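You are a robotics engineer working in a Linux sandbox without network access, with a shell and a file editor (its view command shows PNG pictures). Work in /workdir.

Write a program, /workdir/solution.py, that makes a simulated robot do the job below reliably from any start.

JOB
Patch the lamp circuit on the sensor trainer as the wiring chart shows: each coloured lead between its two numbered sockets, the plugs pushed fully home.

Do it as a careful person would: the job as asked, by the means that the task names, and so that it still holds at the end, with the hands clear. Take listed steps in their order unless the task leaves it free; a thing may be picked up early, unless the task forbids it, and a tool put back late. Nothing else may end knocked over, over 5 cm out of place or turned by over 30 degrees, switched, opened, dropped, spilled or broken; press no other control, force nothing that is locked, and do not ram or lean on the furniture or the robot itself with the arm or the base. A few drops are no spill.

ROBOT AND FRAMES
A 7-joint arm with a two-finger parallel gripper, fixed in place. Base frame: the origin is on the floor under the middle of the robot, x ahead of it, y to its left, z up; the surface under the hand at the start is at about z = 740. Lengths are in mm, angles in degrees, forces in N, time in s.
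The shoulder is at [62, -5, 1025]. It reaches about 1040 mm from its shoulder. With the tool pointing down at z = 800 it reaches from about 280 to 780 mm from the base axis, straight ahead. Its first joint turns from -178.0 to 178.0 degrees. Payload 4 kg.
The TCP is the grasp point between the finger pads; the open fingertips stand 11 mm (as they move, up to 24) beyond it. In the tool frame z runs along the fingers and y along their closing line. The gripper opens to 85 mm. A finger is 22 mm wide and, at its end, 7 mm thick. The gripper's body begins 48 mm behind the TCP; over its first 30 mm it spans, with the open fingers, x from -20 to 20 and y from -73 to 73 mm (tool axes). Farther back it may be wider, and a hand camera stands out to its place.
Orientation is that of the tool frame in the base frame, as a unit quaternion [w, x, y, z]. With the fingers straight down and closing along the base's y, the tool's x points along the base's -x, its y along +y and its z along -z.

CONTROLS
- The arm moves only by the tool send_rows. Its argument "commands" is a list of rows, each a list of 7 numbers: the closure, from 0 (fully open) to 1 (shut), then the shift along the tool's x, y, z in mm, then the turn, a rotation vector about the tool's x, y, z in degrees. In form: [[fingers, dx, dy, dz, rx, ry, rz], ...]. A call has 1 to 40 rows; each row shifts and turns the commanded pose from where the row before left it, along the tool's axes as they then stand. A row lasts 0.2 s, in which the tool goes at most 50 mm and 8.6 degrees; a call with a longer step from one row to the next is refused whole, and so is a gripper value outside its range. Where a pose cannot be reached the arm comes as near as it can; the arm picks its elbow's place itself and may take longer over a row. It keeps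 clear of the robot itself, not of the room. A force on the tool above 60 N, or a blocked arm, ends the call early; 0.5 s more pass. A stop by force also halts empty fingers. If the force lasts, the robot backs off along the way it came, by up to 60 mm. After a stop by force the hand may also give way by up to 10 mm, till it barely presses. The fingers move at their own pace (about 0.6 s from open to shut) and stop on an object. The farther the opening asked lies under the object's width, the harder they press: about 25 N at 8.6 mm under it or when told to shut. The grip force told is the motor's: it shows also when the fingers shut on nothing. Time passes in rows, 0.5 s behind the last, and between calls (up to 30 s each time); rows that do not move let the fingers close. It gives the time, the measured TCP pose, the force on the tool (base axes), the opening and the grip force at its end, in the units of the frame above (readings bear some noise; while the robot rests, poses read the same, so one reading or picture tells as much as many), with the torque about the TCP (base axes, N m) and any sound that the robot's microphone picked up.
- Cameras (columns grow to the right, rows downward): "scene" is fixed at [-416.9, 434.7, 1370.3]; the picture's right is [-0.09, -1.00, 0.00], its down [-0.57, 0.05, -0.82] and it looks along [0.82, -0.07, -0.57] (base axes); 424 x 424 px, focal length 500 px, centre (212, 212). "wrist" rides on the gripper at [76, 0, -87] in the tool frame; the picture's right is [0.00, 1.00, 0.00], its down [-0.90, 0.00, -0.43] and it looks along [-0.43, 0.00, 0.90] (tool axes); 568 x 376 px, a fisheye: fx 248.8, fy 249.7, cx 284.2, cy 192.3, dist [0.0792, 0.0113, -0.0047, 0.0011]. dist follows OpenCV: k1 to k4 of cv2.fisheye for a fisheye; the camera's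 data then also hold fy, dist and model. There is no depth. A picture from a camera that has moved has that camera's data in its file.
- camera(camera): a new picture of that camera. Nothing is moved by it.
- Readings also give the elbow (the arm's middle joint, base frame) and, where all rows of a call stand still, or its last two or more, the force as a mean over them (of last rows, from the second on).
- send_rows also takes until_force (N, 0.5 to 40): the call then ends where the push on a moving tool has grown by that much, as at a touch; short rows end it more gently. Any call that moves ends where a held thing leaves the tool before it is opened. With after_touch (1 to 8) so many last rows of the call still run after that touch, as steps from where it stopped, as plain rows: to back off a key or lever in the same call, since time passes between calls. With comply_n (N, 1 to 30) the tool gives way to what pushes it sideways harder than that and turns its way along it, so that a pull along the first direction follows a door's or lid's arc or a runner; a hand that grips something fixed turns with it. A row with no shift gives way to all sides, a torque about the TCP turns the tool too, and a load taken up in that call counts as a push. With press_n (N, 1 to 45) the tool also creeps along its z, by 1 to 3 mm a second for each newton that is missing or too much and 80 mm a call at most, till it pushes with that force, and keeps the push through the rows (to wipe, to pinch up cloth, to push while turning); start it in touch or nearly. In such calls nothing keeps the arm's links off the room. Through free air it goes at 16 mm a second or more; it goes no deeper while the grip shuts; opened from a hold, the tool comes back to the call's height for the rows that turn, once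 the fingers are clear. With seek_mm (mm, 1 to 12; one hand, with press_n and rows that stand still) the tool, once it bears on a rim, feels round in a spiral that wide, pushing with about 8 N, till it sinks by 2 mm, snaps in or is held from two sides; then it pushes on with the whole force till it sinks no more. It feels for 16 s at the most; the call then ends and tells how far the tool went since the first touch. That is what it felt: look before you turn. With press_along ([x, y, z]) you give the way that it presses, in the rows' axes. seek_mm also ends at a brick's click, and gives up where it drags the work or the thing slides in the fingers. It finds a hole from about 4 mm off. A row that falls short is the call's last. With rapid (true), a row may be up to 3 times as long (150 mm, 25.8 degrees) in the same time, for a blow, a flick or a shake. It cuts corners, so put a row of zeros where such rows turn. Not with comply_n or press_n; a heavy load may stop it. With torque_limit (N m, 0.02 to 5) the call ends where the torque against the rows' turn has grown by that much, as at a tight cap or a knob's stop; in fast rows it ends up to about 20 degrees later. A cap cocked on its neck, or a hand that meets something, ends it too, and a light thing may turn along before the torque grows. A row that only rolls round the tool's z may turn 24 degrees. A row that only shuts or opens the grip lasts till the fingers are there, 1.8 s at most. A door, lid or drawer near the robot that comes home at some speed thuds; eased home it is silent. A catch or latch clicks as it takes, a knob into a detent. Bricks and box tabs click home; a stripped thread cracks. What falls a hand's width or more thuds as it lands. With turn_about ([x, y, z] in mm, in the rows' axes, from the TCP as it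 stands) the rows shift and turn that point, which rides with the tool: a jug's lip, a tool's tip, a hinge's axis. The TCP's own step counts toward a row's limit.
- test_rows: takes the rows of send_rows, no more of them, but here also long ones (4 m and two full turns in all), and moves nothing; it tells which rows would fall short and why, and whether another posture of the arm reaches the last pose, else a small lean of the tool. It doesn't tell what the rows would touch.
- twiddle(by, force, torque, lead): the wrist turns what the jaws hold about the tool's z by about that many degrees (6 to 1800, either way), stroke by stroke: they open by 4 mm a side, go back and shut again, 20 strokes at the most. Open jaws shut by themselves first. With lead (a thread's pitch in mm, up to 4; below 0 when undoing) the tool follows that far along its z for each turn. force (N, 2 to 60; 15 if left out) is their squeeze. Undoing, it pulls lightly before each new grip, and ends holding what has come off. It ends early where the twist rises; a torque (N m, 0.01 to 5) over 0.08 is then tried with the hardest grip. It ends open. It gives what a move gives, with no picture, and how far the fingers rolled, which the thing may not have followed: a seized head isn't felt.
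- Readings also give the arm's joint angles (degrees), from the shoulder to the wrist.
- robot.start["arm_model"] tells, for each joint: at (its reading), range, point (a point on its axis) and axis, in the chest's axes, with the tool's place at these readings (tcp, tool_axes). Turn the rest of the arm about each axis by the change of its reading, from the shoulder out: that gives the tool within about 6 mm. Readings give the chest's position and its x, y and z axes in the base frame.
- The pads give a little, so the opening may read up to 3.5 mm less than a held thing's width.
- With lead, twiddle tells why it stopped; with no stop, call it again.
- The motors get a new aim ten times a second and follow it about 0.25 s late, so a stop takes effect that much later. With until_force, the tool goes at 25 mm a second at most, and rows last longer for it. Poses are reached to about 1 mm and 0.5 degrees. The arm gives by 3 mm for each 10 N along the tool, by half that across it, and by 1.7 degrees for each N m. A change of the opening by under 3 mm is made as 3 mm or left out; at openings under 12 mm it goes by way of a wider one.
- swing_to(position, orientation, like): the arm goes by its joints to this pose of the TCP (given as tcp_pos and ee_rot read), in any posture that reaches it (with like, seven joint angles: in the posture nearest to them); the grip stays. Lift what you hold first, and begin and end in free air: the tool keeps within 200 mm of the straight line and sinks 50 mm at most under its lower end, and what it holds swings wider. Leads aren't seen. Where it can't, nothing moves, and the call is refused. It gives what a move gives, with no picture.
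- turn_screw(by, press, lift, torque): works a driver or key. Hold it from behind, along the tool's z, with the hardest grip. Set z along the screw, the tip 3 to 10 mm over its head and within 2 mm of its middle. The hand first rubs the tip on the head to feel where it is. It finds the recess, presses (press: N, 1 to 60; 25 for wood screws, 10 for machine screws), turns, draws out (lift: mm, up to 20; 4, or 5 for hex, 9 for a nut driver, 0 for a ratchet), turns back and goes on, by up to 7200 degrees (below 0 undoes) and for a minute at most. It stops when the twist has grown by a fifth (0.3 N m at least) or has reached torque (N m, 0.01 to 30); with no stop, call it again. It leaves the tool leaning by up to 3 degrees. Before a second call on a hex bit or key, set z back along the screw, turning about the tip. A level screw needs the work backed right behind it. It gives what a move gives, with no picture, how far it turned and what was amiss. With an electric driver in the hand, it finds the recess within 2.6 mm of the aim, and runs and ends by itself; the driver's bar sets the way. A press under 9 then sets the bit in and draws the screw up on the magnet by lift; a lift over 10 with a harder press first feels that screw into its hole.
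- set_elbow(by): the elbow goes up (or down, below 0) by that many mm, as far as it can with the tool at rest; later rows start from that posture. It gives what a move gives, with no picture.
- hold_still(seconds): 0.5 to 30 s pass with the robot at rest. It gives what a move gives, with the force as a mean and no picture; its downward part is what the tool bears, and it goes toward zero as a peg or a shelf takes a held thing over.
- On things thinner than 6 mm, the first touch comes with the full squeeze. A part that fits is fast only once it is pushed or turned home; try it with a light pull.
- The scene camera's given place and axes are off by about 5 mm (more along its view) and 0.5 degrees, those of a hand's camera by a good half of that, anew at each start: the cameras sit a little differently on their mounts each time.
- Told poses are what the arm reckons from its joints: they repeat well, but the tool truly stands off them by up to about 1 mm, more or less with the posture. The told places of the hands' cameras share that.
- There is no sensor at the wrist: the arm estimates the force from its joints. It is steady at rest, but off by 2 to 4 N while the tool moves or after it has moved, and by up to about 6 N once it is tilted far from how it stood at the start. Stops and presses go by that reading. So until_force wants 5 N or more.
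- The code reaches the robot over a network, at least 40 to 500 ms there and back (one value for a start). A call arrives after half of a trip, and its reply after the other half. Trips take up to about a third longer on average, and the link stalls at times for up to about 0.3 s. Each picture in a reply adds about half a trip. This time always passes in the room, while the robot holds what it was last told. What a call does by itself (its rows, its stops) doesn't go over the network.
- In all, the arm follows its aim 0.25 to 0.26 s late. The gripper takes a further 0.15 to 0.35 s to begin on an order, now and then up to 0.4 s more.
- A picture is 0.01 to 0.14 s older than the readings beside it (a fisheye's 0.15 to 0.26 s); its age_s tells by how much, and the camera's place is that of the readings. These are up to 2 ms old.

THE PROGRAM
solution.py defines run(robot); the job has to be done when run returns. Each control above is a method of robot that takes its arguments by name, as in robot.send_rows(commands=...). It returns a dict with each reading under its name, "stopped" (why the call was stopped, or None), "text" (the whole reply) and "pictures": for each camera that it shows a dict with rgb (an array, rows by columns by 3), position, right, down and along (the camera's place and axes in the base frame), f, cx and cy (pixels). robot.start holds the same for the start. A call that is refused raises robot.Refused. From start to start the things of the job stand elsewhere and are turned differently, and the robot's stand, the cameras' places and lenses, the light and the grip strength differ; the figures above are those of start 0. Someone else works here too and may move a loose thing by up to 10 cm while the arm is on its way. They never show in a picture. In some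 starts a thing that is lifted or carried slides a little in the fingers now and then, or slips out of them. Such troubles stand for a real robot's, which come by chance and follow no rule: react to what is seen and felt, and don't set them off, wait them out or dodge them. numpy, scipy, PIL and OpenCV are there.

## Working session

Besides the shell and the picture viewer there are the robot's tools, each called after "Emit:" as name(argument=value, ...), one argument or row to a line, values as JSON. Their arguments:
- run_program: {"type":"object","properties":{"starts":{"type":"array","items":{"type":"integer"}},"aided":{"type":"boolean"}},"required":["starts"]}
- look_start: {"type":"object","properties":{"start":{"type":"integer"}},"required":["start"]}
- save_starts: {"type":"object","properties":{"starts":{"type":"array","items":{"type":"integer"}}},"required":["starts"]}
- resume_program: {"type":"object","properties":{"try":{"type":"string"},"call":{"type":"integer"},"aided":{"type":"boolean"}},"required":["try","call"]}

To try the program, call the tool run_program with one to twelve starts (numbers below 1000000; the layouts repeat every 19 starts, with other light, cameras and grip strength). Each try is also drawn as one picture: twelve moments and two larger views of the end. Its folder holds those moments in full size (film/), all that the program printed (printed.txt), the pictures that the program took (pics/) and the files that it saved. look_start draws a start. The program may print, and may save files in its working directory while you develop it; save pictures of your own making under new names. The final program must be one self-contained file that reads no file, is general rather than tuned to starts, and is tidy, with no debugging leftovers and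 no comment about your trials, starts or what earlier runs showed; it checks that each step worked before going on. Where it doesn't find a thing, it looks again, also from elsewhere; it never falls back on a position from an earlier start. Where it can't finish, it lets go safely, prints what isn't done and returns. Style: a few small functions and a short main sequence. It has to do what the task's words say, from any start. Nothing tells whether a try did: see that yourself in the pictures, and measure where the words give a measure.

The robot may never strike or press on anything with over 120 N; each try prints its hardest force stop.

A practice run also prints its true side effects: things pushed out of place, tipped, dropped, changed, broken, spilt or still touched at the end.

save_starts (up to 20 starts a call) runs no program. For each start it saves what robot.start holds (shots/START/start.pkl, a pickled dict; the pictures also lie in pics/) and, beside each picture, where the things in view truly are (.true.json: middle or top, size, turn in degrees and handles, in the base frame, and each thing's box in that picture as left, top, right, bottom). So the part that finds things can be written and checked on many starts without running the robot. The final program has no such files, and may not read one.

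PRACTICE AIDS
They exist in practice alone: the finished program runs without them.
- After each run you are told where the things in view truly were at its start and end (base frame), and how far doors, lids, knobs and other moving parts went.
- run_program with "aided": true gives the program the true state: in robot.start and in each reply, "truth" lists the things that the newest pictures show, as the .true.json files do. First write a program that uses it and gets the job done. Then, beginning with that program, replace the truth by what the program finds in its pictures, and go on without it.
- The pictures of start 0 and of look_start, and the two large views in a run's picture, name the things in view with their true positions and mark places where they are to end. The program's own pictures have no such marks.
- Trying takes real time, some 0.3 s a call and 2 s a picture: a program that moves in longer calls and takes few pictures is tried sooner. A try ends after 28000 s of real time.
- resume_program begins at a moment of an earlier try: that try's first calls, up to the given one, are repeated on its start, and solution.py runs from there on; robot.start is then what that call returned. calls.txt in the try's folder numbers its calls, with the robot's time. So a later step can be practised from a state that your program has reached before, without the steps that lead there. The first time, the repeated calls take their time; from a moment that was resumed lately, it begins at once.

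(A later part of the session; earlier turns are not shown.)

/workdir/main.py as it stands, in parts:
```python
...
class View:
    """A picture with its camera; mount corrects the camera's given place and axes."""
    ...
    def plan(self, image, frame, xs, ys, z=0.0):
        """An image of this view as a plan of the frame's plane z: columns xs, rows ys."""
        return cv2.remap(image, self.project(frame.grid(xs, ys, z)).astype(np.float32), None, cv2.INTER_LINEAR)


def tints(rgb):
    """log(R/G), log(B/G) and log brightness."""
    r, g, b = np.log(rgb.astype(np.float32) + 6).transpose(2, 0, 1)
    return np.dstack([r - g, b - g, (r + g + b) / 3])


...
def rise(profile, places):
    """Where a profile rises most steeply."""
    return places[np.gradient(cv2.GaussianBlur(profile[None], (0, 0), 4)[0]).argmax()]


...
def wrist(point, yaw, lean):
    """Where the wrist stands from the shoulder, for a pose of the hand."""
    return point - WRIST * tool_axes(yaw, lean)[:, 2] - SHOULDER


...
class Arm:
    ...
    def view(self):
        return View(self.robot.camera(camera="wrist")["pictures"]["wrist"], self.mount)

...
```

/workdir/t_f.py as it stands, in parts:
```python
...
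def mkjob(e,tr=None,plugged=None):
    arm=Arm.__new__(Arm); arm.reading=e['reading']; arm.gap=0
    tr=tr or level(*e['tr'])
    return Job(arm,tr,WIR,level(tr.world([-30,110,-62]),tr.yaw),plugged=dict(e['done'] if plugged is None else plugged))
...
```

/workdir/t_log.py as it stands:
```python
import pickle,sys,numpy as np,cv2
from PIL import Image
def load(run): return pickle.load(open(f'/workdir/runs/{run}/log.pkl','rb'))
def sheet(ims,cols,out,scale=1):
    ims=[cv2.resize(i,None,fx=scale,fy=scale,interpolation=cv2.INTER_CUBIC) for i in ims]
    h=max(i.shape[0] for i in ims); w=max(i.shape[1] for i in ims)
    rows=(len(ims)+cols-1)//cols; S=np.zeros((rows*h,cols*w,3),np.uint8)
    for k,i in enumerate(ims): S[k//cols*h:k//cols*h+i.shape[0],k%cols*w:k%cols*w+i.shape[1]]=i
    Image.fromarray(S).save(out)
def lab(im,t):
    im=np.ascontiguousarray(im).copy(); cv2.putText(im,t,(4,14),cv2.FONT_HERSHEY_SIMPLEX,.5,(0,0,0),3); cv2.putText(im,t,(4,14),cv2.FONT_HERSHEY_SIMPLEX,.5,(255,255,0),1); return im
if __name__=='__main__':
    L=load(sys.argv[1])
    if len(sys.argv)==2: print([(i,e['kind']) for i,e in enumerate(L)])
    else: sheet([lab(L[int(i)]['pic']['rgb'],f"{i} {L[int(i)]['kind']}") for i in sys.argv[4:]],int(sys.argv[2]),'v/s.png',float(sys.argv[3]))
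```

Emit:
run_program(
  starts=[133,134,135,138,141,144,145,146,147,148,149,151],
)

```text
start 133: the program ran to its end; ended at 1619 s after 700 calls; force stops 0; side effects: none; picture: runs/019_start133/film.png
truly, at the start (base frame, mm): red patch lead middle [274.0, 185.0, 744.0]; red plug middle [314.0, 272.0, 745.0], turned -40.0 degrees; red plug middle [350.0, 234.0, 745.0], turned -39.0 degrees; purple patch lead middle [89.0, 414.0, 743.0]; purple plug middle [100.0, 508.0, 745.0], turned -24.0 degrees; purple plug middle [154.0, 483.0, 745.0], turned -25.0 degrees; green patch lead middle [332.0, 136.0, 743.0]; green plug middle [397.0, 203.0, 745.0], turned -62.0 degrees; green plug middle [425.0, 150.0, 745.0], turned -62.0 degrees; black patch lead middle [144.0, 288.0, 742.0]; black plug middle [204.0, 360.0, 745.0], turned -58.0 degrees; black plug middle [235.0, 309.0, 746.0], turned -58.0 degrees; blue patch lead middle [263.0, 307.0, 743.0]; blue plug middle [309.0, 373.0, 745.0], turned -34.0 degrees; blue plug middle [359.0, 340.0, 745.0], turned -34.0 degrees; sensor trainer middle [378.0, 461.0, 779.0], turned -47.0 degrees
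truly, at the end (base frame, mm): red patch lead middle [291.0, 358.0, 757.0]; red plug middle [303.0, 467.0, 772.0], turned -47.0 degrees; red plug middle [403.0, 359.0, 772.0], turned -48.0 degrees; purple patch lead middle [259.0, 162.0, 738.0]; purple plug middle [282.0, 238.0, 749.0], turned -47.0 degrees; purple plug middle [358.0, 209.0, 745.0], turned -55.0 degrees; green patch lead middle [316.0, 330.0, 759.0]; green plug middle [328.0, 440.0, 772.0], turned -47.0 degrees; green plug middle [428.0, 331.0, 772.0], turned -48.0 degrees; black patch lead middle [242.0, 413.0, 755.0]; black plug middle [253.0, 522.0, 772.0], turned -47.0 degrees; black plug middle [353.0, 413.0, 772.0], turned -48.0 degrees; blue patch lead middle [176.0, 485.0, 755.0]; blue plug middle [227.0, 549.0, 772.0], turned -47.0 degrees; blue plug middle [278.0, 495.0, 772.0], turned -47.0 degrees; sensor trainer middle [379.0, 462.0, 779.0], turned -47.0 degrees
Not done: no purple plug is fully home in socket 7.
Not done: no purple plug is fully home in socket 10.

start 134: the program ran to its end; ended at 553 s after 248 calls; force stops 0; side effects: none; picture: runs/019_start134/film.png
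truly, at the start (base frame, mm): red patch lead middle [393.0, 310.0, 743.0]; red plug middle [415.0, 401.0, 745.0], turned -32.0 degrees; red plug middle [466.0, 369.0, 745.0], turned -33.0 degrees; purple patch lead middle [151.0, 626.0, 743.0]; purple plug middle [216.0, 695.0, 745.0], turned -61.0 degrees; purple plug middle [245.0, 643.0, 745.0], turned -61.0 degrees; green patch lead middle [474.0, 288.0, 743.0]; green plug middle [516.0, 373.0, 745.0], turned -45.0 degrees; green plug middle [558.0, 330.0, 745.0], turned -45.0 degrees; black patch lead middle [230.0, 528.0, 743.0]; black plug middle [291.0, 600.0, 745.0], turned -59.0 degrees; black plug middle [322.0, 549.0, 745.0], turned -59.0 degrees; blue patch lead middle [340.0, 439.0, 743.0]; blue plug middle [388.0, 520.0, 745.0], turned -49.0 degrees; blue plug middle [427.0, 475.0, 745.0], turned -49.0 degrees
truly, at the end (base frame, mm): red patch lead middle [376.0, 481.0, 758.0]; red plug middle [388.0, 590.0, 772.0], turned -47.0 degrees; red plug middle [488.0, 482.0, 772.0], turned -48.0 degrees; purple patch lead middle [437.0, 410.0, 759.0]; purple plug middle [463.0, 509.0, 772.0], turned -47.0 degrees; purple plug middle [538.0, 427.0, 772.0], turned -47.0 degrees; green patch lead middle [402.0, 452.0, 758.0]; green plug middle [413.0, 563.0, 772.0], turned -47.0 degrees; green plug middle [513.0, 454.0, 772.0], turned -47.0 degrees; black patch lead middle [327.0, 535.0, 758.0]; black plug middle [338.0, 645.0, 772.0], turned -47.0 degrees; black plug middle [438.0, 536.0, 772.0], turned -48.0 degrees; blue patch lead middle [274.0, 585.0, 757.0]; blue plug middle [313.0, 672.0, 772.0], turned -47.0 degrees; blue plug middle [363.0, 618.0, 772.0], turned -47.0 degrees; sensor trainer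 middle [464.0, 585.0, 779.0], turned -47.0 degrees

start 135: the program ran to its end; ended at 585 s after 259 calls; force stops 0; side effects: none; picture: runs/019_start135/film.png
truly, at the start (base frame, mm): red patch lead middle [508.0, 160.0, 743.0]; red plug middle [524.0, 253.0, 745.0], turned -29.0 degrees; red plug middle [577.0, 224.0, 745.0], turned -29.0 degrees; purple patch lead middle [349.0, 532.0, 743.0]; purple plug middle [424.0, 589.0, 745.0], turned -71.0 degrees; purple plug middle [444.0, 532.0, 745.0], turned -71.0 degrees; green patch lead middle [556.0, 50.0, 743.0]; green plug middle [562.0, 144.0, 745.0], turned -23.0 degrees; green plug middle [618.0, 121.0, 745.0], turned -23.0 degrees; black patch lead middle [343.0, 315.0, 743.0]; black plug middle [337.0, 409.0, 745.0], turned -15.0 degrees; black plug middle [395.0, 394.0, 745.0], turned -15.0 degrees; blue patch lead middle [426.0, 240.0, 743.0]; blue plug middle [463.0, 327.0, 745.0], turned -41.0 degrees; blue plug middle [508.0, 287.0, 745.0], turned -41.0 degrees; sensor trainer middle [606.0, 368.0, 779.0], turned -50.0 degrees
truly, at the end (base frame, mm): red patch lead middle [514.0, 267.0, 759.0]; red plug middle [530.0, 377.0, 772.0], turned -49.0 degrees; red plug middle [626.0, 264.0, 772.0], turned -50.0 degrees; purple patch lead middle [571.0, 194.0, 761.0]; purple plug middle [602.0, 292.0, 772.0], turned -50.0 degrees; purple plug middle [674.0, 208.0, 772.0], turned -50.0 degrees; green patch lead middle [538.0, 239.0, 761.0]; green plug middle [554.0, 349.0, 772.0], turned -49.0 degrees; green plug middle [650.0, 236.0, 772.0], turned -50.0 degrees; black patch lead middle [467.0, 324.0, 758.0]; black plug middle [482.0, 433.0, 772.0], turned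 -49.0 degrees; black plug middle [578.0, 321.0, 772.0], turned -50.0 degrees; blue patch lead middle [416.0, 376.0, 757.0]; blue plug middle [458.0, 462.0, 772.0], turned -50.0 degrees; blue plug middle [506.0, 405.0, 772.0], turned -50.0 degrees; sensor trainer middle [606.0, 368.0, 779.0], turned -50.0 degrees

start 138: the program ran to its end; ended at 716 s after 268 calls; force stops 0; side effects: none; picture: runs/019_start138/film.png
truly, at the start (base frame, mm): red patch lead middle [330.0, 341.0, 744.0]; red plug middle [371.0, 427.0, 746.0], turned -44.0 degrees; red plug middle [415.0, 385.0, 745.0], turned -45.0 degrees; purple patch lead middle [104.0, 619.0, 743.0]; purple plug middle [182.0, 673.0, 745.0], turned -74.0 degrees; purple plug middle [199.0, 615.0, 745.0], turned -74.0 degrees; green patch lead middle [431.0, 264.0, 743.0]; green plug middle [454.0, 355.0, 745.0], turned -33.0 degrees; green plug middle [504.0, 323.0, 745.0], turned -33.0 degrees; black patch lead middle [229.0, 494.0, 743.0]; black plug middle [247.0, 585.0, 745.0], turned -28.0 degrees; black plug middle [300.0, 557.0, 745.0], turned -32.0 degrees; blue patch lead middle [290.0, 389.0, 743.0]; blue plug middle [276.0, 481.0, 745.0], turned -11.0 degrees; blue plug middle [333.0, 473.0, 745.0], turned -9.0 degrees; sensor trainer middle [483.0, 537.0, 779.0], turned -47.0 degrees
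truly, at the end (base frame, mm): red patch lead middle [397.0, 432.0, 757.0]; red plug middle [407.0, 541.0, 772.0], turned -46.0 degrees; red plug middle [509.0, 434.0, 772.0], turned -47.0 degrees; purple patch lead middle [458.0, 361.0, 759.0]; purple plug middle [483.0, 460.0, 772.0], turned -46.0 degrees; purple plug middle [560.0, 380.0, 772.0], turned -47.0 degrees; green patch lead middle [423.0, 404.0, 758.0]; green plug middle [433.0, 514.0, 772.0], turned -46.0 degrees; green plug middle [534.0, 407.0, 772.0], turned -47.0 degrees; black patch lead middle [347.0, 485.0, 757.0]; black plug middle [356.0, 595.0, 772.0], turned -46.0 degrees; black plug middle [458.0, 487.0, 772.0], turned -47.0 degrees; blue patch lead middle [293.0, 534.0, 756.0]; blue plug middle [331.0, 622.0, 772.0], turned -46.0 degrees; blue plug middle [382.0, 568.0, 772.0], turned -47.0 degrees; sensor trainer middle [483.0, 537.0, 779.0], turned -47.0 degrees

start 141: the program ran to its end; ended at 625 s after 263 calls; force stops 0; side effects: none; picture: runs/019_start141/film.png
truly, at the start (base frame, mm): red patch lead middle [448.0, 353.0, 743.0]; red plug middle [498.0, 434.0, 745.0], turned -51.0 degrees; red plug middle [536.0, 387.0, 745.0], turned -51.0 degrees; purple patch lead middle [165.0, 542.0, 743.0]; purple plug middle [215.0, 622.0, 745.0], turned -50.0 degrees; purple plug middle [254.0, 576.0, 745.0], turned -50.0 degrees; green patch lead middle [426.0, 219.0, 742.0]; green plug middle [491.0, 286.0, 745.0], turned -62.0 degrees; green plug middle [519.0, 233.0, 745.0], turned -62.0 degrees; black patch lead middle [264.0, 472.0, 743.0]; black plug middle [309.0, 555.0, 745.0], turned -47.0 degrees; black plug middle [350.0, 511.0,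 745.0], turned -47.0 degrees; blue patch lead middle [352.0, 345.0, 743.0]; blue plug middle [363.0, 439.0, 745.0], turned -25.0 degrees; blue plug middle [418.0, 413.0, 745.0], turned -25.0 degrees; sensor trainer middle [499.0, 575.0, 779.0], turned -50.0 degrees
truly, at the end (base frame, mm): red patch lead middle [407.0, 475.0, 758.0]; red plug middle [424.0, 584.0, 772.0], turned -49.0 degrees; red plug middle [519.0, 471.0, 772.0], turned -50.0 degrees; purple patch lead middle [465.0, 401.0, 760.0]; purple plug middle [495.0, 499.0, 772.0], turned -50.0 degrees; purple plug middle [567.0, 415.0, 772.0], turned -50.0 degrees; green patch lead middle [432.0, 446.0, 759.0]; green plug middle [447.0, 556.0, 772.0], turned -49.0 degrees; green plug middle [543.0, 443.0, 772.0], turned -50.0 degrees; black patch lead middle [360.0, 531.0, 759.0]; black plug middle [376.0, 640.0, 772.0], turned -49.0 degrees; black plug middle [471.0, 528.0, 772.0], turned -50.0 degrees; blue patch lead middle [309.0, 584.0, 756.0]; blue plug middle [352.0, 669.0, 772.0], turned -50.0 degrees; blue plug middle [400.0, 612.0, 772.0], turned -50.0 degrees; sensor trainer middle [499.0, 575.0, 779.0], turned -50.0 degrees

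start 144: the program ran to its end; ended at 666 s after 277 calls; force stops 0; side effects: none; picture: runs/019_start144/film.png
truly, at the start (base frame, mm): red patch lead middle [349.0, 269.0, 743.0]; red plug middle [393.0, 353.0, 745.0], turned -46.0 degrees; red plug middle [435.0, 309.0, 745.0], turned -46.0 degrees; purple patch lead middle [119.0, 501.0, 743.0]; purple plug middle [169.0, 582.0, 745.0], turned -50.0 degrees; purple plug middle [208.0, 536.0, 745.0], turned -50.0 degrees; green patch lead middle [436.0, 158.0, 743.0]; green plug middle [441.0, 252.0, 745.0], turned -22.0 degrees; green plug middle [496.0, 230.0, 745.0], turned -22.0 degrees; black patch lead middle [208.0, 416.0, 743.0]; black plug middle [238.0, 505.0, 745.0], turned -37.0 degrees; black plug middle [285.0, 469.0, 745.0], turned -37.0 degrees; blue patch lead middle [277.0, 350.0, 743.0]; blue plug middle [310.0, 438.0, 745.0], turned -39.0 degrees; blue plug middle [357.0, 400.0, 745.0], turned -39.0 degrees; sensor trainer middle [409.0, 509.0, 779.0], turned -39.0 degrees
truly, at the end (base frame, mm): red patch lead middle [338.0, 393.0, 758.0]; red plug middle [333.0, 503.0, 772.0], turned -38.0 degrees; red plug middle [449.0, 410.0, 772.0], turned -39.0 degrees; purple patch lead middle [408.0, 332.0, 759.0]; purple plug middle [420.0, 434.0, 772.0], turned -39.0 degrees; purple plug middle [506.0, 364.0, 772.0], turned -39.0 degrees; green patch lead middle [368.0, 369.0, 758.0]; green plug middle [362.0, 480.0, 772.0], turned -39.0 degrees; green plug middle [477.0, 387.0, 772.0], turned -39.0 degrees; black patch lead middle [281.0, 439.0, 758.0]; black plug middle [276.0, 550.0, 772.0], turned -39.0 degrees; black plug middle [391.0, 457.0, 772.0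], turned -39.0 degrees; blue patch lead middle [221.0, 481.0, 757.0]; blue plug middle [247.0, 573.0, 772.0], turned -39.0 degrees; blue plug middle [305.0, 526.0, 772.0], turned -39.0 degrees; sensor trainer middle [409.0, 509.0, 779.0], turned -39.0 degrees

start 145: the program ran to its end; ended at 723 s after 306 calls; force stops 0; side effects: none; picture: runs/019_start145/film.png
truly, at the start (base frame, mm): red patch lead middle [382.0, 324.0, 744.0]; red plug middle [436.0, 394.0, 746.0], turned -60.0 degrees; red plug middle [476.0, 352.0, 745.0], turned -55.0 degrees; purple patch lead middle [137.0, 497.0, 742.0]; purple plug middle [180.0, 581.0, 745.0], turned -45.0 degrees; purple plug middle [222.0, 539.0, 746.0], turned -45.0 degrees; green patch lead middle [486.0, 260.0, 743.0]; green plug middle [531.0, 343.0, 745.0], turned -47.0 degrees; green plug middle [572.0, 298.0, 745.0], turned -48.0 degrees; black patch lead middle [241.0, 520.0, 743.0]; black plug middle [289.0, 601.0, 745.0], turned -49.0 degrees; black plug middle [328.0, 556.0, 745.0], turned -49.0 degrees; blue patch lead middle [334.0, 385.0, 745.0]; blue plug middle [376.0, 473.0, 745.0], turned -44.0 degrees; blue plug middle [414.0, 427.0, 745.0], turned -41.0 degrees
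truly, at the end (base frame, mm): red patch lead middle [412.0, 441.0, 758.0]; red plug middle [433.0, 549.0, 772.0], turned -52.0 degrees; red plug middle [523.0, 433.0, 772.0], turned -53.0 degrees; purple patch lead middle [466.0, 365.0, 760.0]; purple plug middle [501.0, 462.0, 772.0], turned -52.0 degrees; purple plug middle [569.0, 374.0, 772.0], turned -52.0 degrees; green patch lead middle [435.0, 411.0, 759.0]; green plug middle [455.0, 520.0, 772.0], turned -52.0 degrees; green plug middle [546.0, 403.0, 772.0], turned -52.0 degrees; black patch lead middle [367.0, 499.0, 758.0]; black plug middle [387.0, 608.0, 772.0], turned -52.0 degrees; black plug middle [478.0, 491.0, 772.0], turned -53.0 degrees; blue patch lead middle [319.0, 554.0, 756.0]; blue plug middle [365.0, 637.0, 772.0], turned -52.0 degrees; blue plug middle [410.0, 579.0, 772.0], turned -52.0 degrees; sensor trainer middle [508.0, 538.0, 779.0], turned -52.0 degrees

start 146: the program ran to its end; ended at 725 s after 281 calls; force stops 0; side effects: none; picture: runs/019_start146/film.png
truly, at the start (base frame, mm): red patch lead middle [512.0, 219.0, 743.0]; red plug middle [514.0, 310.0, 745.0], turned -14.0 degrees; red plug middle [572.0, 296.0, 745.0], turned -14.0 degrees; purple patch lead middle [350.0, 518.0, 743.0]; purple plug middle [374.0, 609.0, 745.0], turned -33.0 degrees; purple plug middle [425.0, 576.0, 745.0], turned -33.0 degrees; green patch lead middle [545.0, 110.0, 742.0]; green plug middle [551.0, 204.0, 745.0], turned -22.0 degrees; green plug middle [607.0, 181.0, 745.0], turned -22.0 degrees; black patch lead middle [320.0, 425.0, 746.0]; black plug middle [352.0, 514.0, 746.0], turned -39.0 degrees; black plug middle [396.0, 475.0,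 745.0], turned -37.0 degrees; blue patch lead middle [381.0, 371.0, 744.0]; blue plug middle [444.0, 438.0, 745.0], turned -63.0 degrees; blue plug middle [477.0, 387.0, 745.0], turned -61.0 degrees; sensor trainer middle [594.0, 440.0, 779.0], turned -44.0 degrees
truly, at the end (base frame, mm): red patch lead middle [509.0, 335.0, 759.0]; red plug middle [518.0, 442.0, 772.0], turned -44.0 degrees; red plug middle [624.0, 338.0, 772.0], turned -45.0 degrees; purple patch lead middle [576.0, 263.0, 761.0]; purple plug middle [597.0, 364.0, 772.0], turned -44.0 degrees; purple plug middle [677.0, 286.0, 772.0], turned -45.0 degrees; green patch lead middle [538.0, 305.0, 760.0]; green plug middle [545.0, 416.0, 772.0], turned -44.0 degrees; green plug middle [650.0, 312.0, 772.0], turned -45.0 degrees; black patch lead middle [460.0, 383.0, 758.0]; black plug middle [466.0, 494.0, 772.0], turned -44.0 degrees; black plug middle [571.0, 390.0, 772.0], turned -45.0 degrees; blue patch lead middle [404.0, 432.0, 756.0]; blue plug middle [439.0, 520.0, 772.0], turned -45.0 degrees; blue plug middle [492.0, 468.0, 772.0], turned -45.0 degrees; sensor trainer middle [594.0, 440.0, 779.0], turned -45.0 degrees

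start 147: the program ran to its end; ended at 883 s after 326 calls; force stops 0; side effects: none; picture: runs/019_start147/film.png
truly, at the start (base frame, mm): red patch lead middle [373.0, 350.0, 742.0]; red plug middle [390.0, 443.0, 746.0], turned -29.0 degrees; red plug middle [442.0, 414.0, 745.0], turned -29.0 degrees; purple patch lead middle [186.0, 603.0, 743.0]; purple plug middle [257.0, 665.0, 745.0], turned -67.0 degrees; purple plug middle [280.0, 610.0, 745.0], turned -67.0 degrees; green patch lead middle [480.0, 338.0, 743.0]; green plug middle [518.0, 424.0, 745.0], turned -42.0 degrees; green plug middle [562.0, 384.0, 745.0], turned -42.0 degrees; black patch lead middle [303.0, 478.0, 744.0]; black plug middle [322.0, 572.0, 745.0], turned -27.0 degrees; black plug middle [366.0, 543.0, 745.0], turned -25.0 degrees; blue patch lead middle [382.0, 456.0, 743.0]; blue plug middle [426.0, 539.0, 745.0], turned -46.0 degrees; blue plug middle [467.0, 496.0, 745.0], turned -46.0 degrees; sensor trainer middle [518.0, 571.0, 779.0], turned -44.0 degrees
truly, at the end (base frame, mm): red patch lead middle [453.0, 476.0, 770.0]; red plug middle [549.0, 470.0, 772.0], turned 162.0 degrees; red plug middle [442.0, 572.0, 772.0], turned 136.0 degrees; purple patch lead middle [501.0, 395.0, 761.0]; purple plug middle [522.0, 495.0, 772.0], turned -44.0 degrees; purple plug middle [602.0, 418.0, 772.0], turned -44.0 degrees; green patch lead middle [463.0, 436.0, 761.0]; green plug middle [469.0, 547.0, 772.0], turned -44.0 degrees; green plug middle [575.0, 444.0, 772.0], turned -44.0 degrees; black patch lead middle [384.0, 513.0, 759.0]; black plug middle [389.0, 624.0, 772.0], turned -44.0 degrees; black plug middle [495.0, 521.0, 772.0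], turned -44.0 degrees; blue patch lead middle [328.0, 561.0, 756.0]; blue plug middle [363.0, 650.0, 772.0], turned -44.0 degrees; blue plug middle [416.0, 598.0, 772.0], turned -44.0 degrees; sensor trainer middle [518.0, 571.0, 779.0], turned -44.0 degrees

start 148: the program ran to its end; ended at 660 s after 287 calls; force stops 0; side effects: none; picture: runs/019_start148/film.png
truly, at the start (base frame, mm): red patch lead middle [389.0, 297.0, 743.0]; red plug middle [415.0, 388.0, 745.0], turned -34.0 degrees; red plug middle [464.0, 354.0, 745.0], turned -34.0 degrees; purple patch lead middle [130.0, 486.0, 743.0]; purple plug middle [154.0, 577.0, 745.0], turned -33.0 degrees; purple plug middle [204.0, 545.0, 745.0], turned -33.0 degrees; green patch lead middle [470.0, 250.0, 743.0]; green plug middle [530.0, 323.0, 745.0], turned -58.0 degrees; green plug middle [562.0, 272.0, 745.0], turned -58.0 degrees; black patch lead middle [219.0, 433.0, 743.0]; black plug middle [255.0, 520.0, 745.0], turned -41.0 degrees; black plug middle [301.0, 481.0, 745.0], turned -41.0 degrees; blue patch lead middle [286.0, 379.0, 743.0]; blue plug middle [338.0, 458.0, 745.0], turned -51.0 degrees; blue plug middle [375.0, 411.0, 745.0], turned -51.0 degrees
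truly, at the end (base frame, mm): red patch lead middle [339.0, 434.0, 758.0]; red plug middle [355.0, 543.0, 772.0], turned -49.0 degrees; red plug middle [451.0, 431.0, 772.0], turned -50.0 degrees; purple patch lead middle [396.0, 362.0, 759.0]; purple plug middle [427.0, 459.0, 772.0], turned -50.0 degrees; purple plug middle [499.0, 374.0, 772.0], turned -50.0 degrees; green patch lead middle [364.0, 405.0, 758.0]; green plug middle [379.0, 515.0, 772.0], turned -49.0 degrees; green plug middle [475.0, 402.0, 772.0], turned -50.0 degrees; black patch lead middle [292.0, 490.0, 758.0]; black plug middle [307.0, 600.0, 772.0], turned -49.0 degrees; black plug middle [403.0, 487.0, 772.0], turned -50.0 degrees; blue patch lead middle [241.0, 543.0, 757.0]; blue plug middle [283.0, 628.0, 772.0], turned -50.0 degrees; blue plug middle [331.0, 572.0, 772.0], turned -50.0 degrees; sensor trainer middle [431.0, 535.0, 779.0], turned -50.0 degrees

start 149: the program ran to its end; ended at 569 s after 256 calls; force stops 0; side effects: none; picture: runs/019_start149/film.png
truly, at the start (base frame, mm): red patch lead middle [467.0, 236.0, 743.0]; red plug middle [502.0, 324.0, 745.0], turned -40.0 degrees; red plug middle [548.0, 286.0, 745.0], turned -40.0 degrees; purple patch lead middle [217.0, 437.0, 742.0]; purple plug middle [246.0, 525.0, 745.0], turned -34.0 degrees; purple plug middle [289.0, 498.0, 745.0], turned -33.0 degrees; green patch lead middle [596.0, 194.0, 743.0]; green plug middle [630.0, 281.0, 745.0], turned -40.0 degrees; green plug middle [676.0, 243.0, 745.0], turned -40.0 degrees; black patch lead middle [310.0, 399.0, 743.0]; black plug middle [353.0, 481.0, 745.0], turned -44.0 degrees; black plug middle [395.0, 440.0,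 745.0], turned -46.0 degrees; blue patch lead middle [443.0, 318.0, 743.0]; blue plug middle [448.0, 409.0, 745.0], turned -16.0 degrees; blue plug middle [505.0, 393.0, 745.0], turned -16.0 degrees; sensor trainer middle [575.0, 492.0, 779.0], turned -46.0 degrees
truly, at the end (base frame, mm): red patch lead middle [492.0, 386.0, 759.0]; red plug middle [500.0, 496.0, 772.0], turned -45.0 degrees; red plug middle [604.0, 390.0, 772.0], turned -46.0 degrees; purple patch lead middle [554.0, 316.0, 760.0]; purple plug middle [578.0, 417.0, 772.0], turned -46.0 degrees; purple plug middle [656.0, 337.0, 772.0], turned -46.0 degrees; green patch lead middle [518.0, 359.0, 760.0]; green plug middle [526.0, 469.0, 772.0], turned -45.0 degrees; green plug middle [629.0, 364.0, 772.0], turned -46.0 degrees; black patch lead middle [440.0, 438.0, 758.0]; black plug middle [448.0, 548.0, 772.0], turned -45.0 degrees; black plug middle [552.0, 443.0, 772.0], turned -46.0 degrees; blue patch lead middle [381.0, 493.0, 756.0]; blue plug middle [422.0, 575.0, 772.0], turned -45.0 degrees; blue plug middle [474.0, 522.0, 772.0], turned -46.0 degrees; sensor trainer middle [576.0, 493.0, 779.0], turned -46.0 degrees

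start 151: the program ran to its end; ended at 616 s after 271 calls; force stops 0; side effects: none; picture: runs/019_start151/film.png
truly, at the start (base frame, mm): red patch lead middle [372.0, 270.0, 743.0]; red plug middle [408.0, 358.0, 745.0], turned -41.0 degrees; red plug middle [453.0, 318.0, 745.0], turned -41.0 degrees; purple patch lead middle [198.0, 652.0, 742.0]; purple plug middle [280.0, 698.0, 745.0], turned -79.0 degrees; purple plug middle [292.0, 640.0, 745.0], turned -79.0 degrees; green patch lead middle [499.0, 239.0, 743.0]; green plug middle [531.0, 327.0, 745.0], turned -38.0 degrees; green plug middle [578.0, 290.0, 745.0], turned -38.0 degrees; black patch lead middle [201.0, 463.0, 743.0]; black plug middle [251.0, 543.0, 745.0], turned -51.0 degrees; black plug middle [289.0, 497.0, 745.0], turned -51.0 degrees; blue patch lead middle [324.0, 411.0, 743.0]; blue plug middle [355.0, 500.0, 745.0], turned -38.0 degrees; blue plug middle [403.0, 463.0, 745.0], turned -38.0 degrees; sensor trainer middle [504.0, 491.0, 779.0], turned -47.0 degrees
truly, at the end (base frame, mm): red patch lead middle [418.0, 387.0, 757.0]; red plug middle [429.0, 497.0, 772.0], turned -47.0 degrees; red plug middle [530.0, 389.0, 772.0], turned -47.0 degrees; purple patch lead middle [479.0, 317.0, 756.0]; purple plug middle [504.0, 415.0, 772.0], turned -47.0 degrees; purple plug middle [580.0, 334.0, 772.0], turned -47.0 degrees; green patch lead middle [444.0, 359.0, 757.0]; green plug middle [454.0, 470.0, 772.0], turned -47.0 degrees; green plug middle [555.0, 362.0, 772.0], turned -47.0 degrees; black patch lead middle [368.0, 441.0, 757.0]; black plug middle [378.0, 551.0, 772.0], turned -47.0 degrees; black plug middle [479.0, 443.0, 772.0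], turned -47.0 degrees; blue patch lead middle [314.0, 491.0, 757.0]; blue plug middle [353.0, 578.0, 772.0], turned -47.0 degrees; blue plug middle [403.0, 524.0, 772.0], turned -47.0 degrees; sensor trainer middle [505.0, 492.0, 779.0], turned -47.0 degrees
```

```bash
cd /workdir; ls runs/019_start133/pics | grep -c png; ls runs/019_start133/pics | tail -4; cat runs/019_start133/pics/$(ls runs/019_start133/pics | grep json | tail -1) | head -c 700; echo; grep camera runs/019_start133/calls.txt | awk '{printf "%s:%s ", $1,$2}'
```

```text
85
727_wrist.json
727_wrist.png
761_wrist.json
761_wrist.png
{"position": [304.1, 392.8, 1062.3], "right": [0.6776, -0.7355, -0.0001], "down": [-0.6893, -0.6351, 0.3484], "along": [-0.2564, -0.2359, -0.9373], "f": 248.8, "cx": 284.2, "cy": 192.3, "fy": 249.7, "dist": [0.0792, 0.0113, -0.0047, 0.0011], "model": "fisheye", "age_s": 0.221}
1:0.2 3:7.3 5:12.1 7:18.3 9:22.7 11:27.2 26:83.5 28:87.3 38:132.3 40:136.1 50:152.3 52:156.5 59:173.6 61:177.4 71:193.2 73:198.8 83:243.6 85:247.4 94:262.0 96:266.9 103:285.2 105:288.9 115:304.4 117:308.3 127:353.1 129:356.9 139:372.8 141:377.5 148:396.3 150:400.1 160:415.4 162:419.5 169:444.3 171:448.2 182:465.0 184:470.4 191:489.0 193:492.7 203:508.7 205:513.1 215:570.7 217:574.5 241:620.2 243:624.4 250:645.8 252:649.6 281:702.0 283:706.2 293:750.5 295:754.3 328:813.0 330:817.2 337:838.5 339:842.3 372:900.9 374:905.3 384:950.0 386:953.7 419:1012.3 421:1016.4 428:1038.1 430:1041.9 464:1102.3 466:1106.4 476:1150.3 478:1154.1 513:1215.2 515:1219.1 522:1240.4 524:1244.2 561:1307.7 563:1311.5 573:1356.4 575:1360.2 608:1419.1 610:1423.1 617:1444.8 619:1448.6 653:1508.2 655:1512.2 665:1556.4 667:1560.2 700:1618.3 
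```

View /workdir/runs/019_start133/film.png

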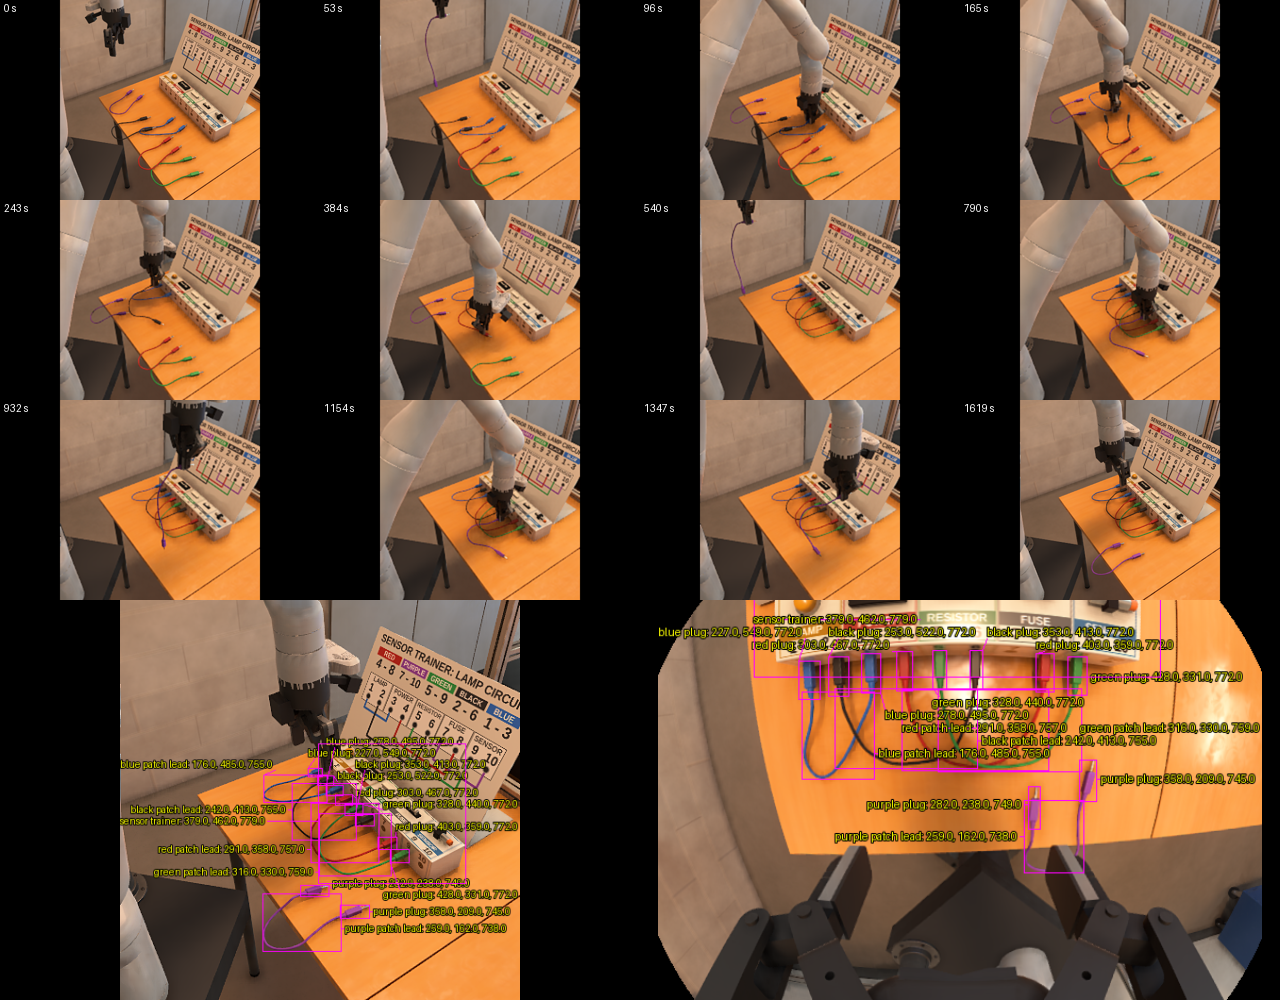

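```bash
cd /workdir; ls runs/019_start133/pics | grep png | tr '\n' ' ' | sed 's/_wrist.png//g'; python3 - <<'X'
from t_log import *
import glob
fs=sorted(glob.glob('runs/019_start133/pics/*wrist.png'))
print(len(fs))
ims=[]
for k in range(37,61):
    im=np.array(Image.open(fs[k]).convert('RGB'))
    ims.append(lab(im[40:330,150:420],fs[k].split('/')[-1][:3]))
sheet(ims,6,'v/s.png',0.8)
X
```

```text
000_scene.png 000 001_scene.png 004 006 010 012 015 037 039 055 057 069 072 080 083 094 097 110 112 122 124 132 135 146 148 160 162 173 175 183 185 196 198 206 208 220 222 230 232 243 245 257 259 284 286 294 296 326 329 340 342 376 378 386 388 422 424 435 437 471 473 481 483 518 520 530 533 569 571 578 580 618 620 631 633 667 669 676 678 713 715 725 727 761 83
```

View /workdir/v/s.png

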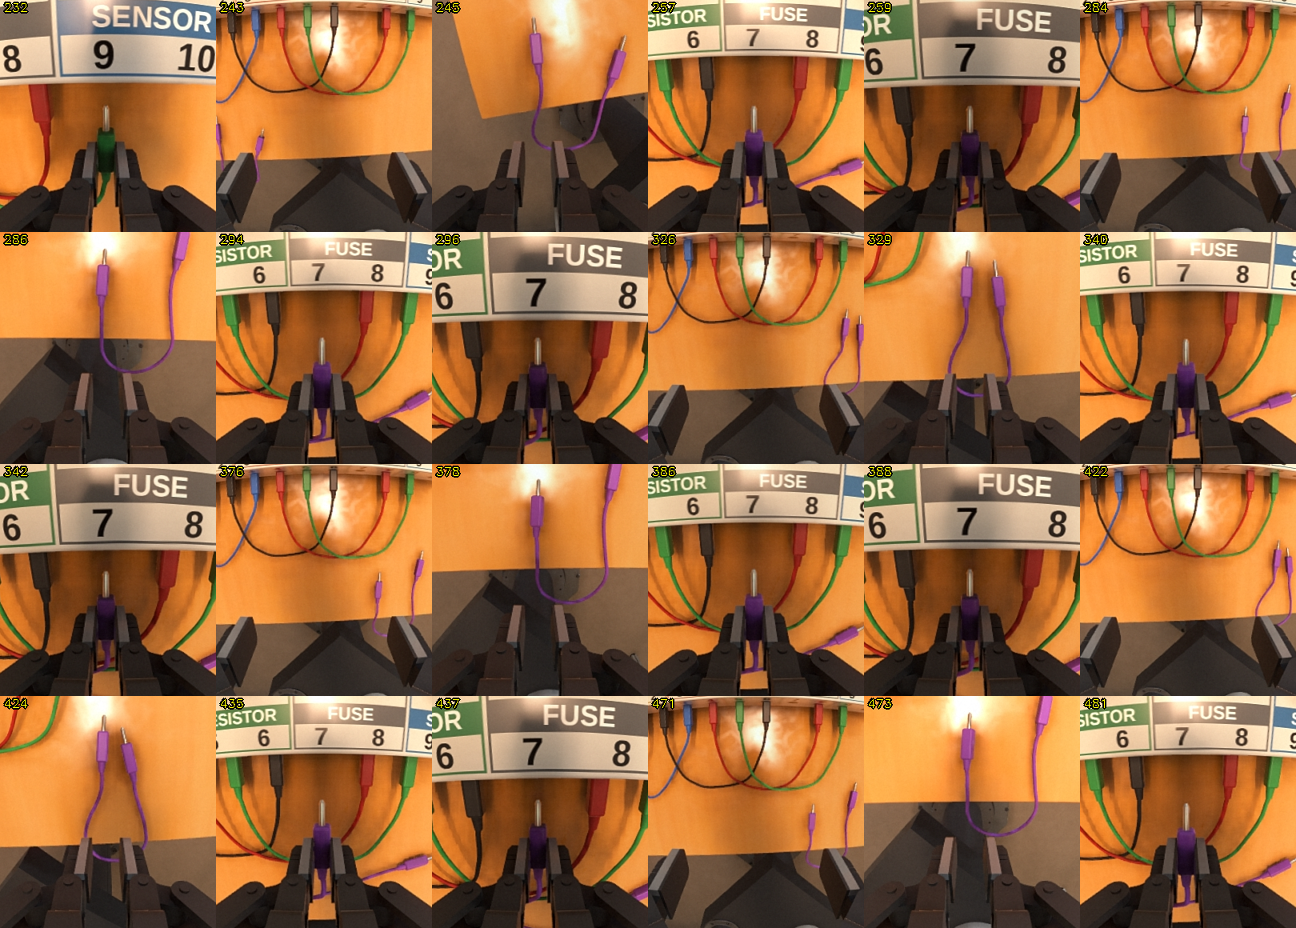

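```bash
cd /workdir; cat > t_p2.py <<'X'
from t_log import *
from main import *
import json
def pic(run,k):
    d=json.load(open(f'runs/{run}/pics/{k:03d}_wrist.json')); d['rgb']=np.array(Image.open(f'runs/{run}/pics/{k:03d}_wrist.png').convert('RGB')); return d
if __name__=='__main__':
    ims=[]
    for k in map(int,sys.argv[2:]):
        im=pic(sys.argv[1],k)['rgb'][150:320,252:316].astype(float)
        im=np.uint8(255*(im/255)**.55)
        ims.append(lab(cv2.resize(im,None,fx=3,fy=3,interpolation=cv2.INTER_CUBIC),str(k)))
    sheet(ims,7,'v/s.png')
X
python3 t_p2.py 019_start133 57 160 208 232 257 259 294 296 340 342 386 388 435 437; sed -n 217,241p runs/019_start133/calls.txt | awk '{printf "%s ",$2}'
```

```text
574.5 576.4 578.0 579.5 581.1 582.3 583.7 585.3 587.0 588.4 590.3 591.6 592.8 594.4 595.9 597.5 599.2 602.1 608.3 611.5 614.1 615.8 617.6 619.9 620.2 
```

View /workdir/v/s.png

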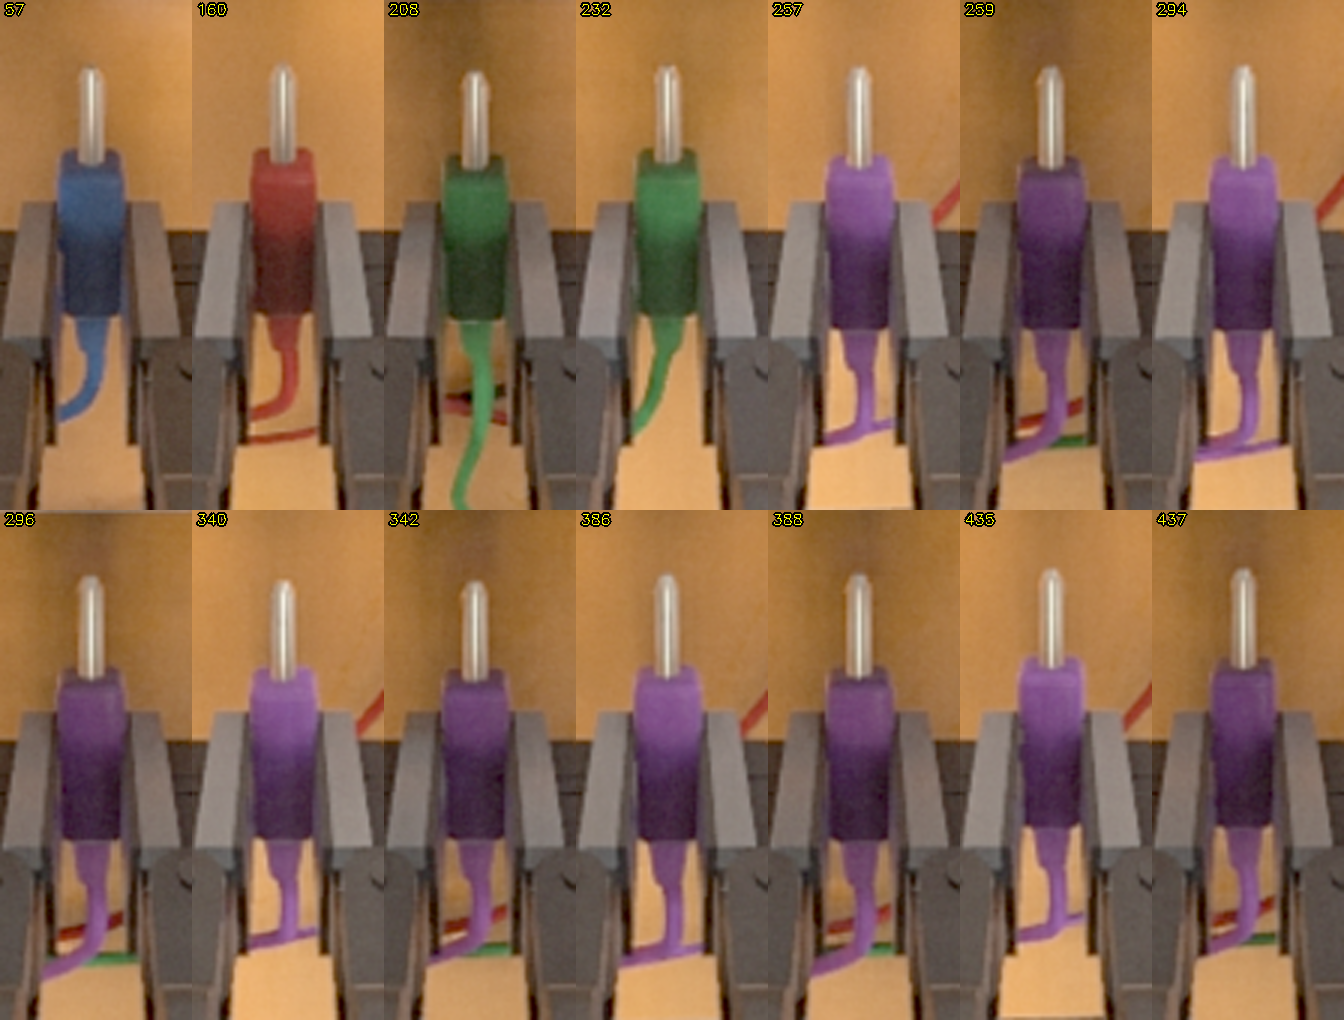

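```bash
cd /workdir; cat > t_pitch.py <<'X'
from t_f import *
import glob,re
def cases():
    for f in sorted(glob.glob('runs/00[89]_*/trace.txt')+glob.glob('runs/01[27]_*/trace.txt')):
        run=f[5:-10]; L=load(run); cur=None
        for l in open(f):
            s=l[7:].strip(); x=[float(v) for v in re.findall(r'-?\d+\.\d*',s)]
            if s.startswith('pic'): pic=int(s.split()[1])
            elif s.startswith('take  ->') and x: exp=x
            elif s.startswith('plug_in_hand') and '->' in s:
                e=L[pic]; cur=dict(run=run,i=pic,colour=s.split()[2],hold=x[-3:],exp=exp,e=e,feel=[],push=[],res='skip'); ph='feel'
            elif cur and s.startswith('feel_into  ->'): cur['res']='jam' if 'True' in s else 'miss'
            elif cur and s.startswith('push_home'): ph='push'
            elif cur and s.startswith('.') and len(x)>6 and x[6]<14:
                cur[ph].append(x[:6])
                if 'snap' in s: cur['res']='ok'
            elif cur and s.startswith('survey'): yield cur; cur=None
if __name__=='__main__':
    C=list(cases()); pickle.dump(C,open('cases.pkl','wb')); print(len(C),Counter(c['res'] for c in C))
X
python3 t_pitch.py; cat > t_pitch2.py <<'X'
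from t_f import *
C=pickle.load(open('cases.pkl','rb'))
def edges(view,tool,z,y,front):
    t=tints(view.smooth); raw=tints(view.rgb)
    xs=np.arange(front+11,front+23,0.1)
    tip=rise(-view.plan(raw[...,1]-raw[...,0],tool,xs,y+np.arange(-1,1.1,.5),z).mean(0),xs)
    xs=np.arange(front-43,front-26,0.1)
    light=np.log(view.rgb[...,:2].astype(np.float32).sum(2)+10)
    tail=rise(-view.plan(light,tool,xs,y+np.array([-4.4,-4,-3.6,3.6,4,4.4]),z-5).mean(0),xs)
    return tip,tail
out=[]
for c in C:
    e=c['e']; v=View(e['pic'],e['mount']); tool=mkjob(e).arm.tool; x,y,z=c['hold']
    tip,tail=edges(v,tool,z,y,x+15)
    f=np.array(c['feel']); dz=f[-1][2]-f[0][2] if c['res'] in('ok','jam') else np.nan
    out.append((tip-x-15,x+15-tail,tip-tail,dz,x-c['exp'][0],z))
O=np.array(out); res=np.array([c['res'] for c in C]); np.set_printoptions(precision=1,suppress=True,linewidth=150)
for k in ('ok','jam'): print(k,'\n',np.percentile(O[res==k],[1,10,50,90,99],axis=0).T)
for c,o in zip(C,O):
    if c['res']!='ok' or abs(o[2]-np.median(O[:,2]))>1.0: print(c['run'],c['i'],c['colour'],c['res'],o)
m=np.isfinite(O[:,3]); print(np.corrcoef(O[m].T).round(2))
X
python3 t_pitch2.py
```

```text
492 Counter({'ok': 465, 'jam': 12, 'skip': 8, 'miss': 7})
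ok 
 [[16.5 16.9 17.3 17.6 19.8]
 [26.7 27.2 27.6 28.1 28.6]
 [43.6 44.5 44.9 45.4 47.2]
 [-1.2 -0.6  0.1  0.8  1.4]
 [-3.9 -2.3 -1.2 -0.3  0.6]
 [18.7 19.1 19.7 20.2 20.9]]
jam 
 [[16.2 16.2 16.7 18.  18.4]
 [26.7 26.8 27.1 29.1 29.5]
 [43.  43.  43.8 47.1 47.5]
 [-3.  -2.5 -1.5  0.2  0.7]
 [-2.4 -2.2 -1.2 -0.1  0. ]
 [19.  19.1 19.8 20.2 20.4]]
008_start57 8 blue jam [16.5 27.1 43.6 -1.  -1.  19. ]
008_start62 46 purple ok [16.2 27.  43.2  0.1 -0.3 19.4]
008_start65 22 black skip [20.4 32.5 52.9  nan -5.3 19.4]
008_start65 42 green ok [19.5 26.7 46.2 -0.9 -3.7 19.4]
008_start69 23 black ok [20.2 27.1 47.3  0.5 -3.8 19.9]
008_start69 31 red ok [18.  28.9 46.9  1.1 -2.3 19.1]
008_start69 39 green ok [19.9 26.7 46.6  0.2 -3.7 19.4]
008_start74 46 purple miss [17.7 29.  46.7  nan -0.4 19.7]
008_start74 50 purple jam [17.8 29.2 47.  -2.  -2.4 19.7]
008_start75 22 black skip [21.1 28.4 49.5  nan -5.  19.5]
008_start75 26 black skip [21.2 29.2 50.4  nan -5.  19.6]
008_start75 30 black skip [21.4 28.8 50.2  nan -6.  19.5]
008_start75 34 black miss [19.4 30.9 50.3  nan -4.  19.8]
008_start75 38 black skip [21.4 29.2 50.6  nan -5.7 19.9]
008_start75 42 black skip [21.  29.7 50.7  nan -4.8 19.3]
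008_start75 46 black miss [19.7 31.3 51.   nan -3.6 19.8]
008_start75 50 black skip [21.3 29.4 50.7  nan -5.3 19.1]
009_start76 8 blue ok [16.6 27.3 43.9 -0.8 -1.  18.6]
009_start76 20 black jam [18.  29.5 47.5 -2.6 -0.6 19.2]
009_start78 35 green ok [16.9 26.9 43.8 -0.9 -0.7 19.2]
009_start78 45 purple jam [16.2 26.8 43.  -1.9 -1.2 20.2]
009_start79 24 black miss [18.5 28.4 46.9  nan -1.  19.9]
009_start79 28 black miss [18.5 28.7 47.2  nan -1.7 19.9]
009_start79 32 black jam [18.5 28.6 47.1  0.3 -1.3 19.6]
009_start83 25 red ok [16.4 27.4 43.8 -0.8 -1.  20. ]
009_start87 44 purple ok [17.6 28.3 45.9  0.2 -2.3 19.8]
009_start88 46 purple ok [16.9 26.8 43.7 -1.6 -2.4 18.9]
009_start90 9 blue ok [16.5 27.  43.5  0.  -1.5 19.6]
009_start90 31 red skip [21.3 28.5 49.8  nan -5.3 19.3]
009_start90 59 purple ok [16.7 27.  43.7 -1.1 -0.4 19.4]
012_start103 33 red ok [17.1 26.8 43.9 -1.5 -1.6 19.2]
012_start109 30 red miss [18.7 29.5 48.2  nan -2.1 19.4]
012_start109 61 purple jam [17.  27.2 44.2 -1.8 -0.8 19.8]
012_start112 13 blue ok [19.8 27.3 47.1  0.9 -4.  19.5]
012_start95 29 black ok [16.8 26.8 43.6 -0.8 -0.3 19.7]
012_start95 38 red ok [17.1 38.6 55.7 -0.5 -0.5 19. ]
012_start95 57 purple ok [16.9 26.9 43.8 -0.4 -2.1 19.7]
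012_start98 45 purple jam [16.2 26.8 43.  -1.7 -2.2 19.8]
017_start114 45 purple ok [17.6 28.3 45.9  0.3 -3.  19.3]
017_start115 17 black ok [16.8 26.9 43.7 -0.4 -1.4 20.6]
017_start115 21 black jam [16.8 27.2 44.  -1.3  0.  19.9]
017_start115 46 purple ok [16.6 26.9 43.5 -0.9 -1.5 19.5]
017_start117 13 blue ok [19.7 26.7 46.4 -0.3 -3.9 19.5]
017_start117 18 black ok [17.  26.8 43.8 -0.3 -0.6 19.1]
017_start117 22 black ok [19.9 26.6 46.5 -0.4 -4.2 19.7]
017_start117 30 red ok [19.5 26.6 46.1 -0.6 -4.7 19.9]
017_start117 35 green ok [19.5 31.3 50.8  0.3 -2.8 19.2]
017_start117 39 green ok [20.  26.8 46.8  1.1 -4.2 19.5]
017_start117 43 purple ok [19.4 30.  49.4  0.  -3.6 19.4]
017_start117 47 purple ok [19.5 26.7 46.2  0.8 -4.2 19.6]
017_start120 20 black jam [17.4 28.4 45.8  0.8 -1.6 19.1]
017_start121 18 black ok [17.7 28.5 46.2  0.4 -1.4 20.1]
017_start121 26 red jam [16.4 27.  43.4 -3.1 -2.2 20.4]
017_start121 40 green ok [16.6 27.  43.6 -1.7 -3.4 19.6]
017_start123 48 purple jam [16.3 27.1 43.4 -1.2 -1.2 20. ]
017_start126 41 green ok [20.3 31.3 51.6  0.1 -3.1 19.7]
017_start126 64 purple jam [16.6 26.7 43.3 -0.3  0.  19.8]
017_start128 30 red miss [19.1 30.  49.1  nan -2.5 20.3]
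017_start131 18 black ok [18.1 28.2 46.3  1.  -1.1 19.4]
017_start132 44 purple ok [16.6 27.  43.6 -0.6 -2.3 19.4]
[[ 1.   0.   0.6  0.1 -0.4 -0. ]
 [ 0.   1.   0.8  0.  -0.  -0.1]
 [ 0.6  0.8  1.   0.1 -0.2 -0.1]
 [ 0.1  0.   0.1  1.   0.1 -0.1]
 [-0.4 -0.  -0.2  0.1  1.   0. ]
 [-0.  -0.1 -0.1 -0.1  0.   1. ]]
```

```bash
cd /workdir; cat > t_p3.py <<'X'
from t_f import *
C=pickle.load(open('cases.pkl','rb')); D={'%s:%d'%(c['run'],c['i']):c for c in C}
ims=[]
for a in sys.argv[1:]:
    c=D[a]; e=c['e']; v=View(e['pic'],e['mount']); tool=mkjob(e).arm.tool
    im=v.plan(v.rgb,tool,np.arange(-35,45,.2),np.arange(-10,10,.2),c['hold'][2]-5).transpose(1,0,2)[::-1].astype(float)
    ims.append(lab(np.uint8(255*(im/255)**.6),a[1:3]+a[9:]))
sheet(ims,12,'v/s.png')
X
python3 t_p3.py 012_start95:38 017_start117:35 017_start117:43 017_start126:41 008_start69:31 017_start117:22 012_start112:13 008_start65:22 008_start75:34 017_start128:30 012_start98:45 008_start74:50
```

```text
(no output)
```

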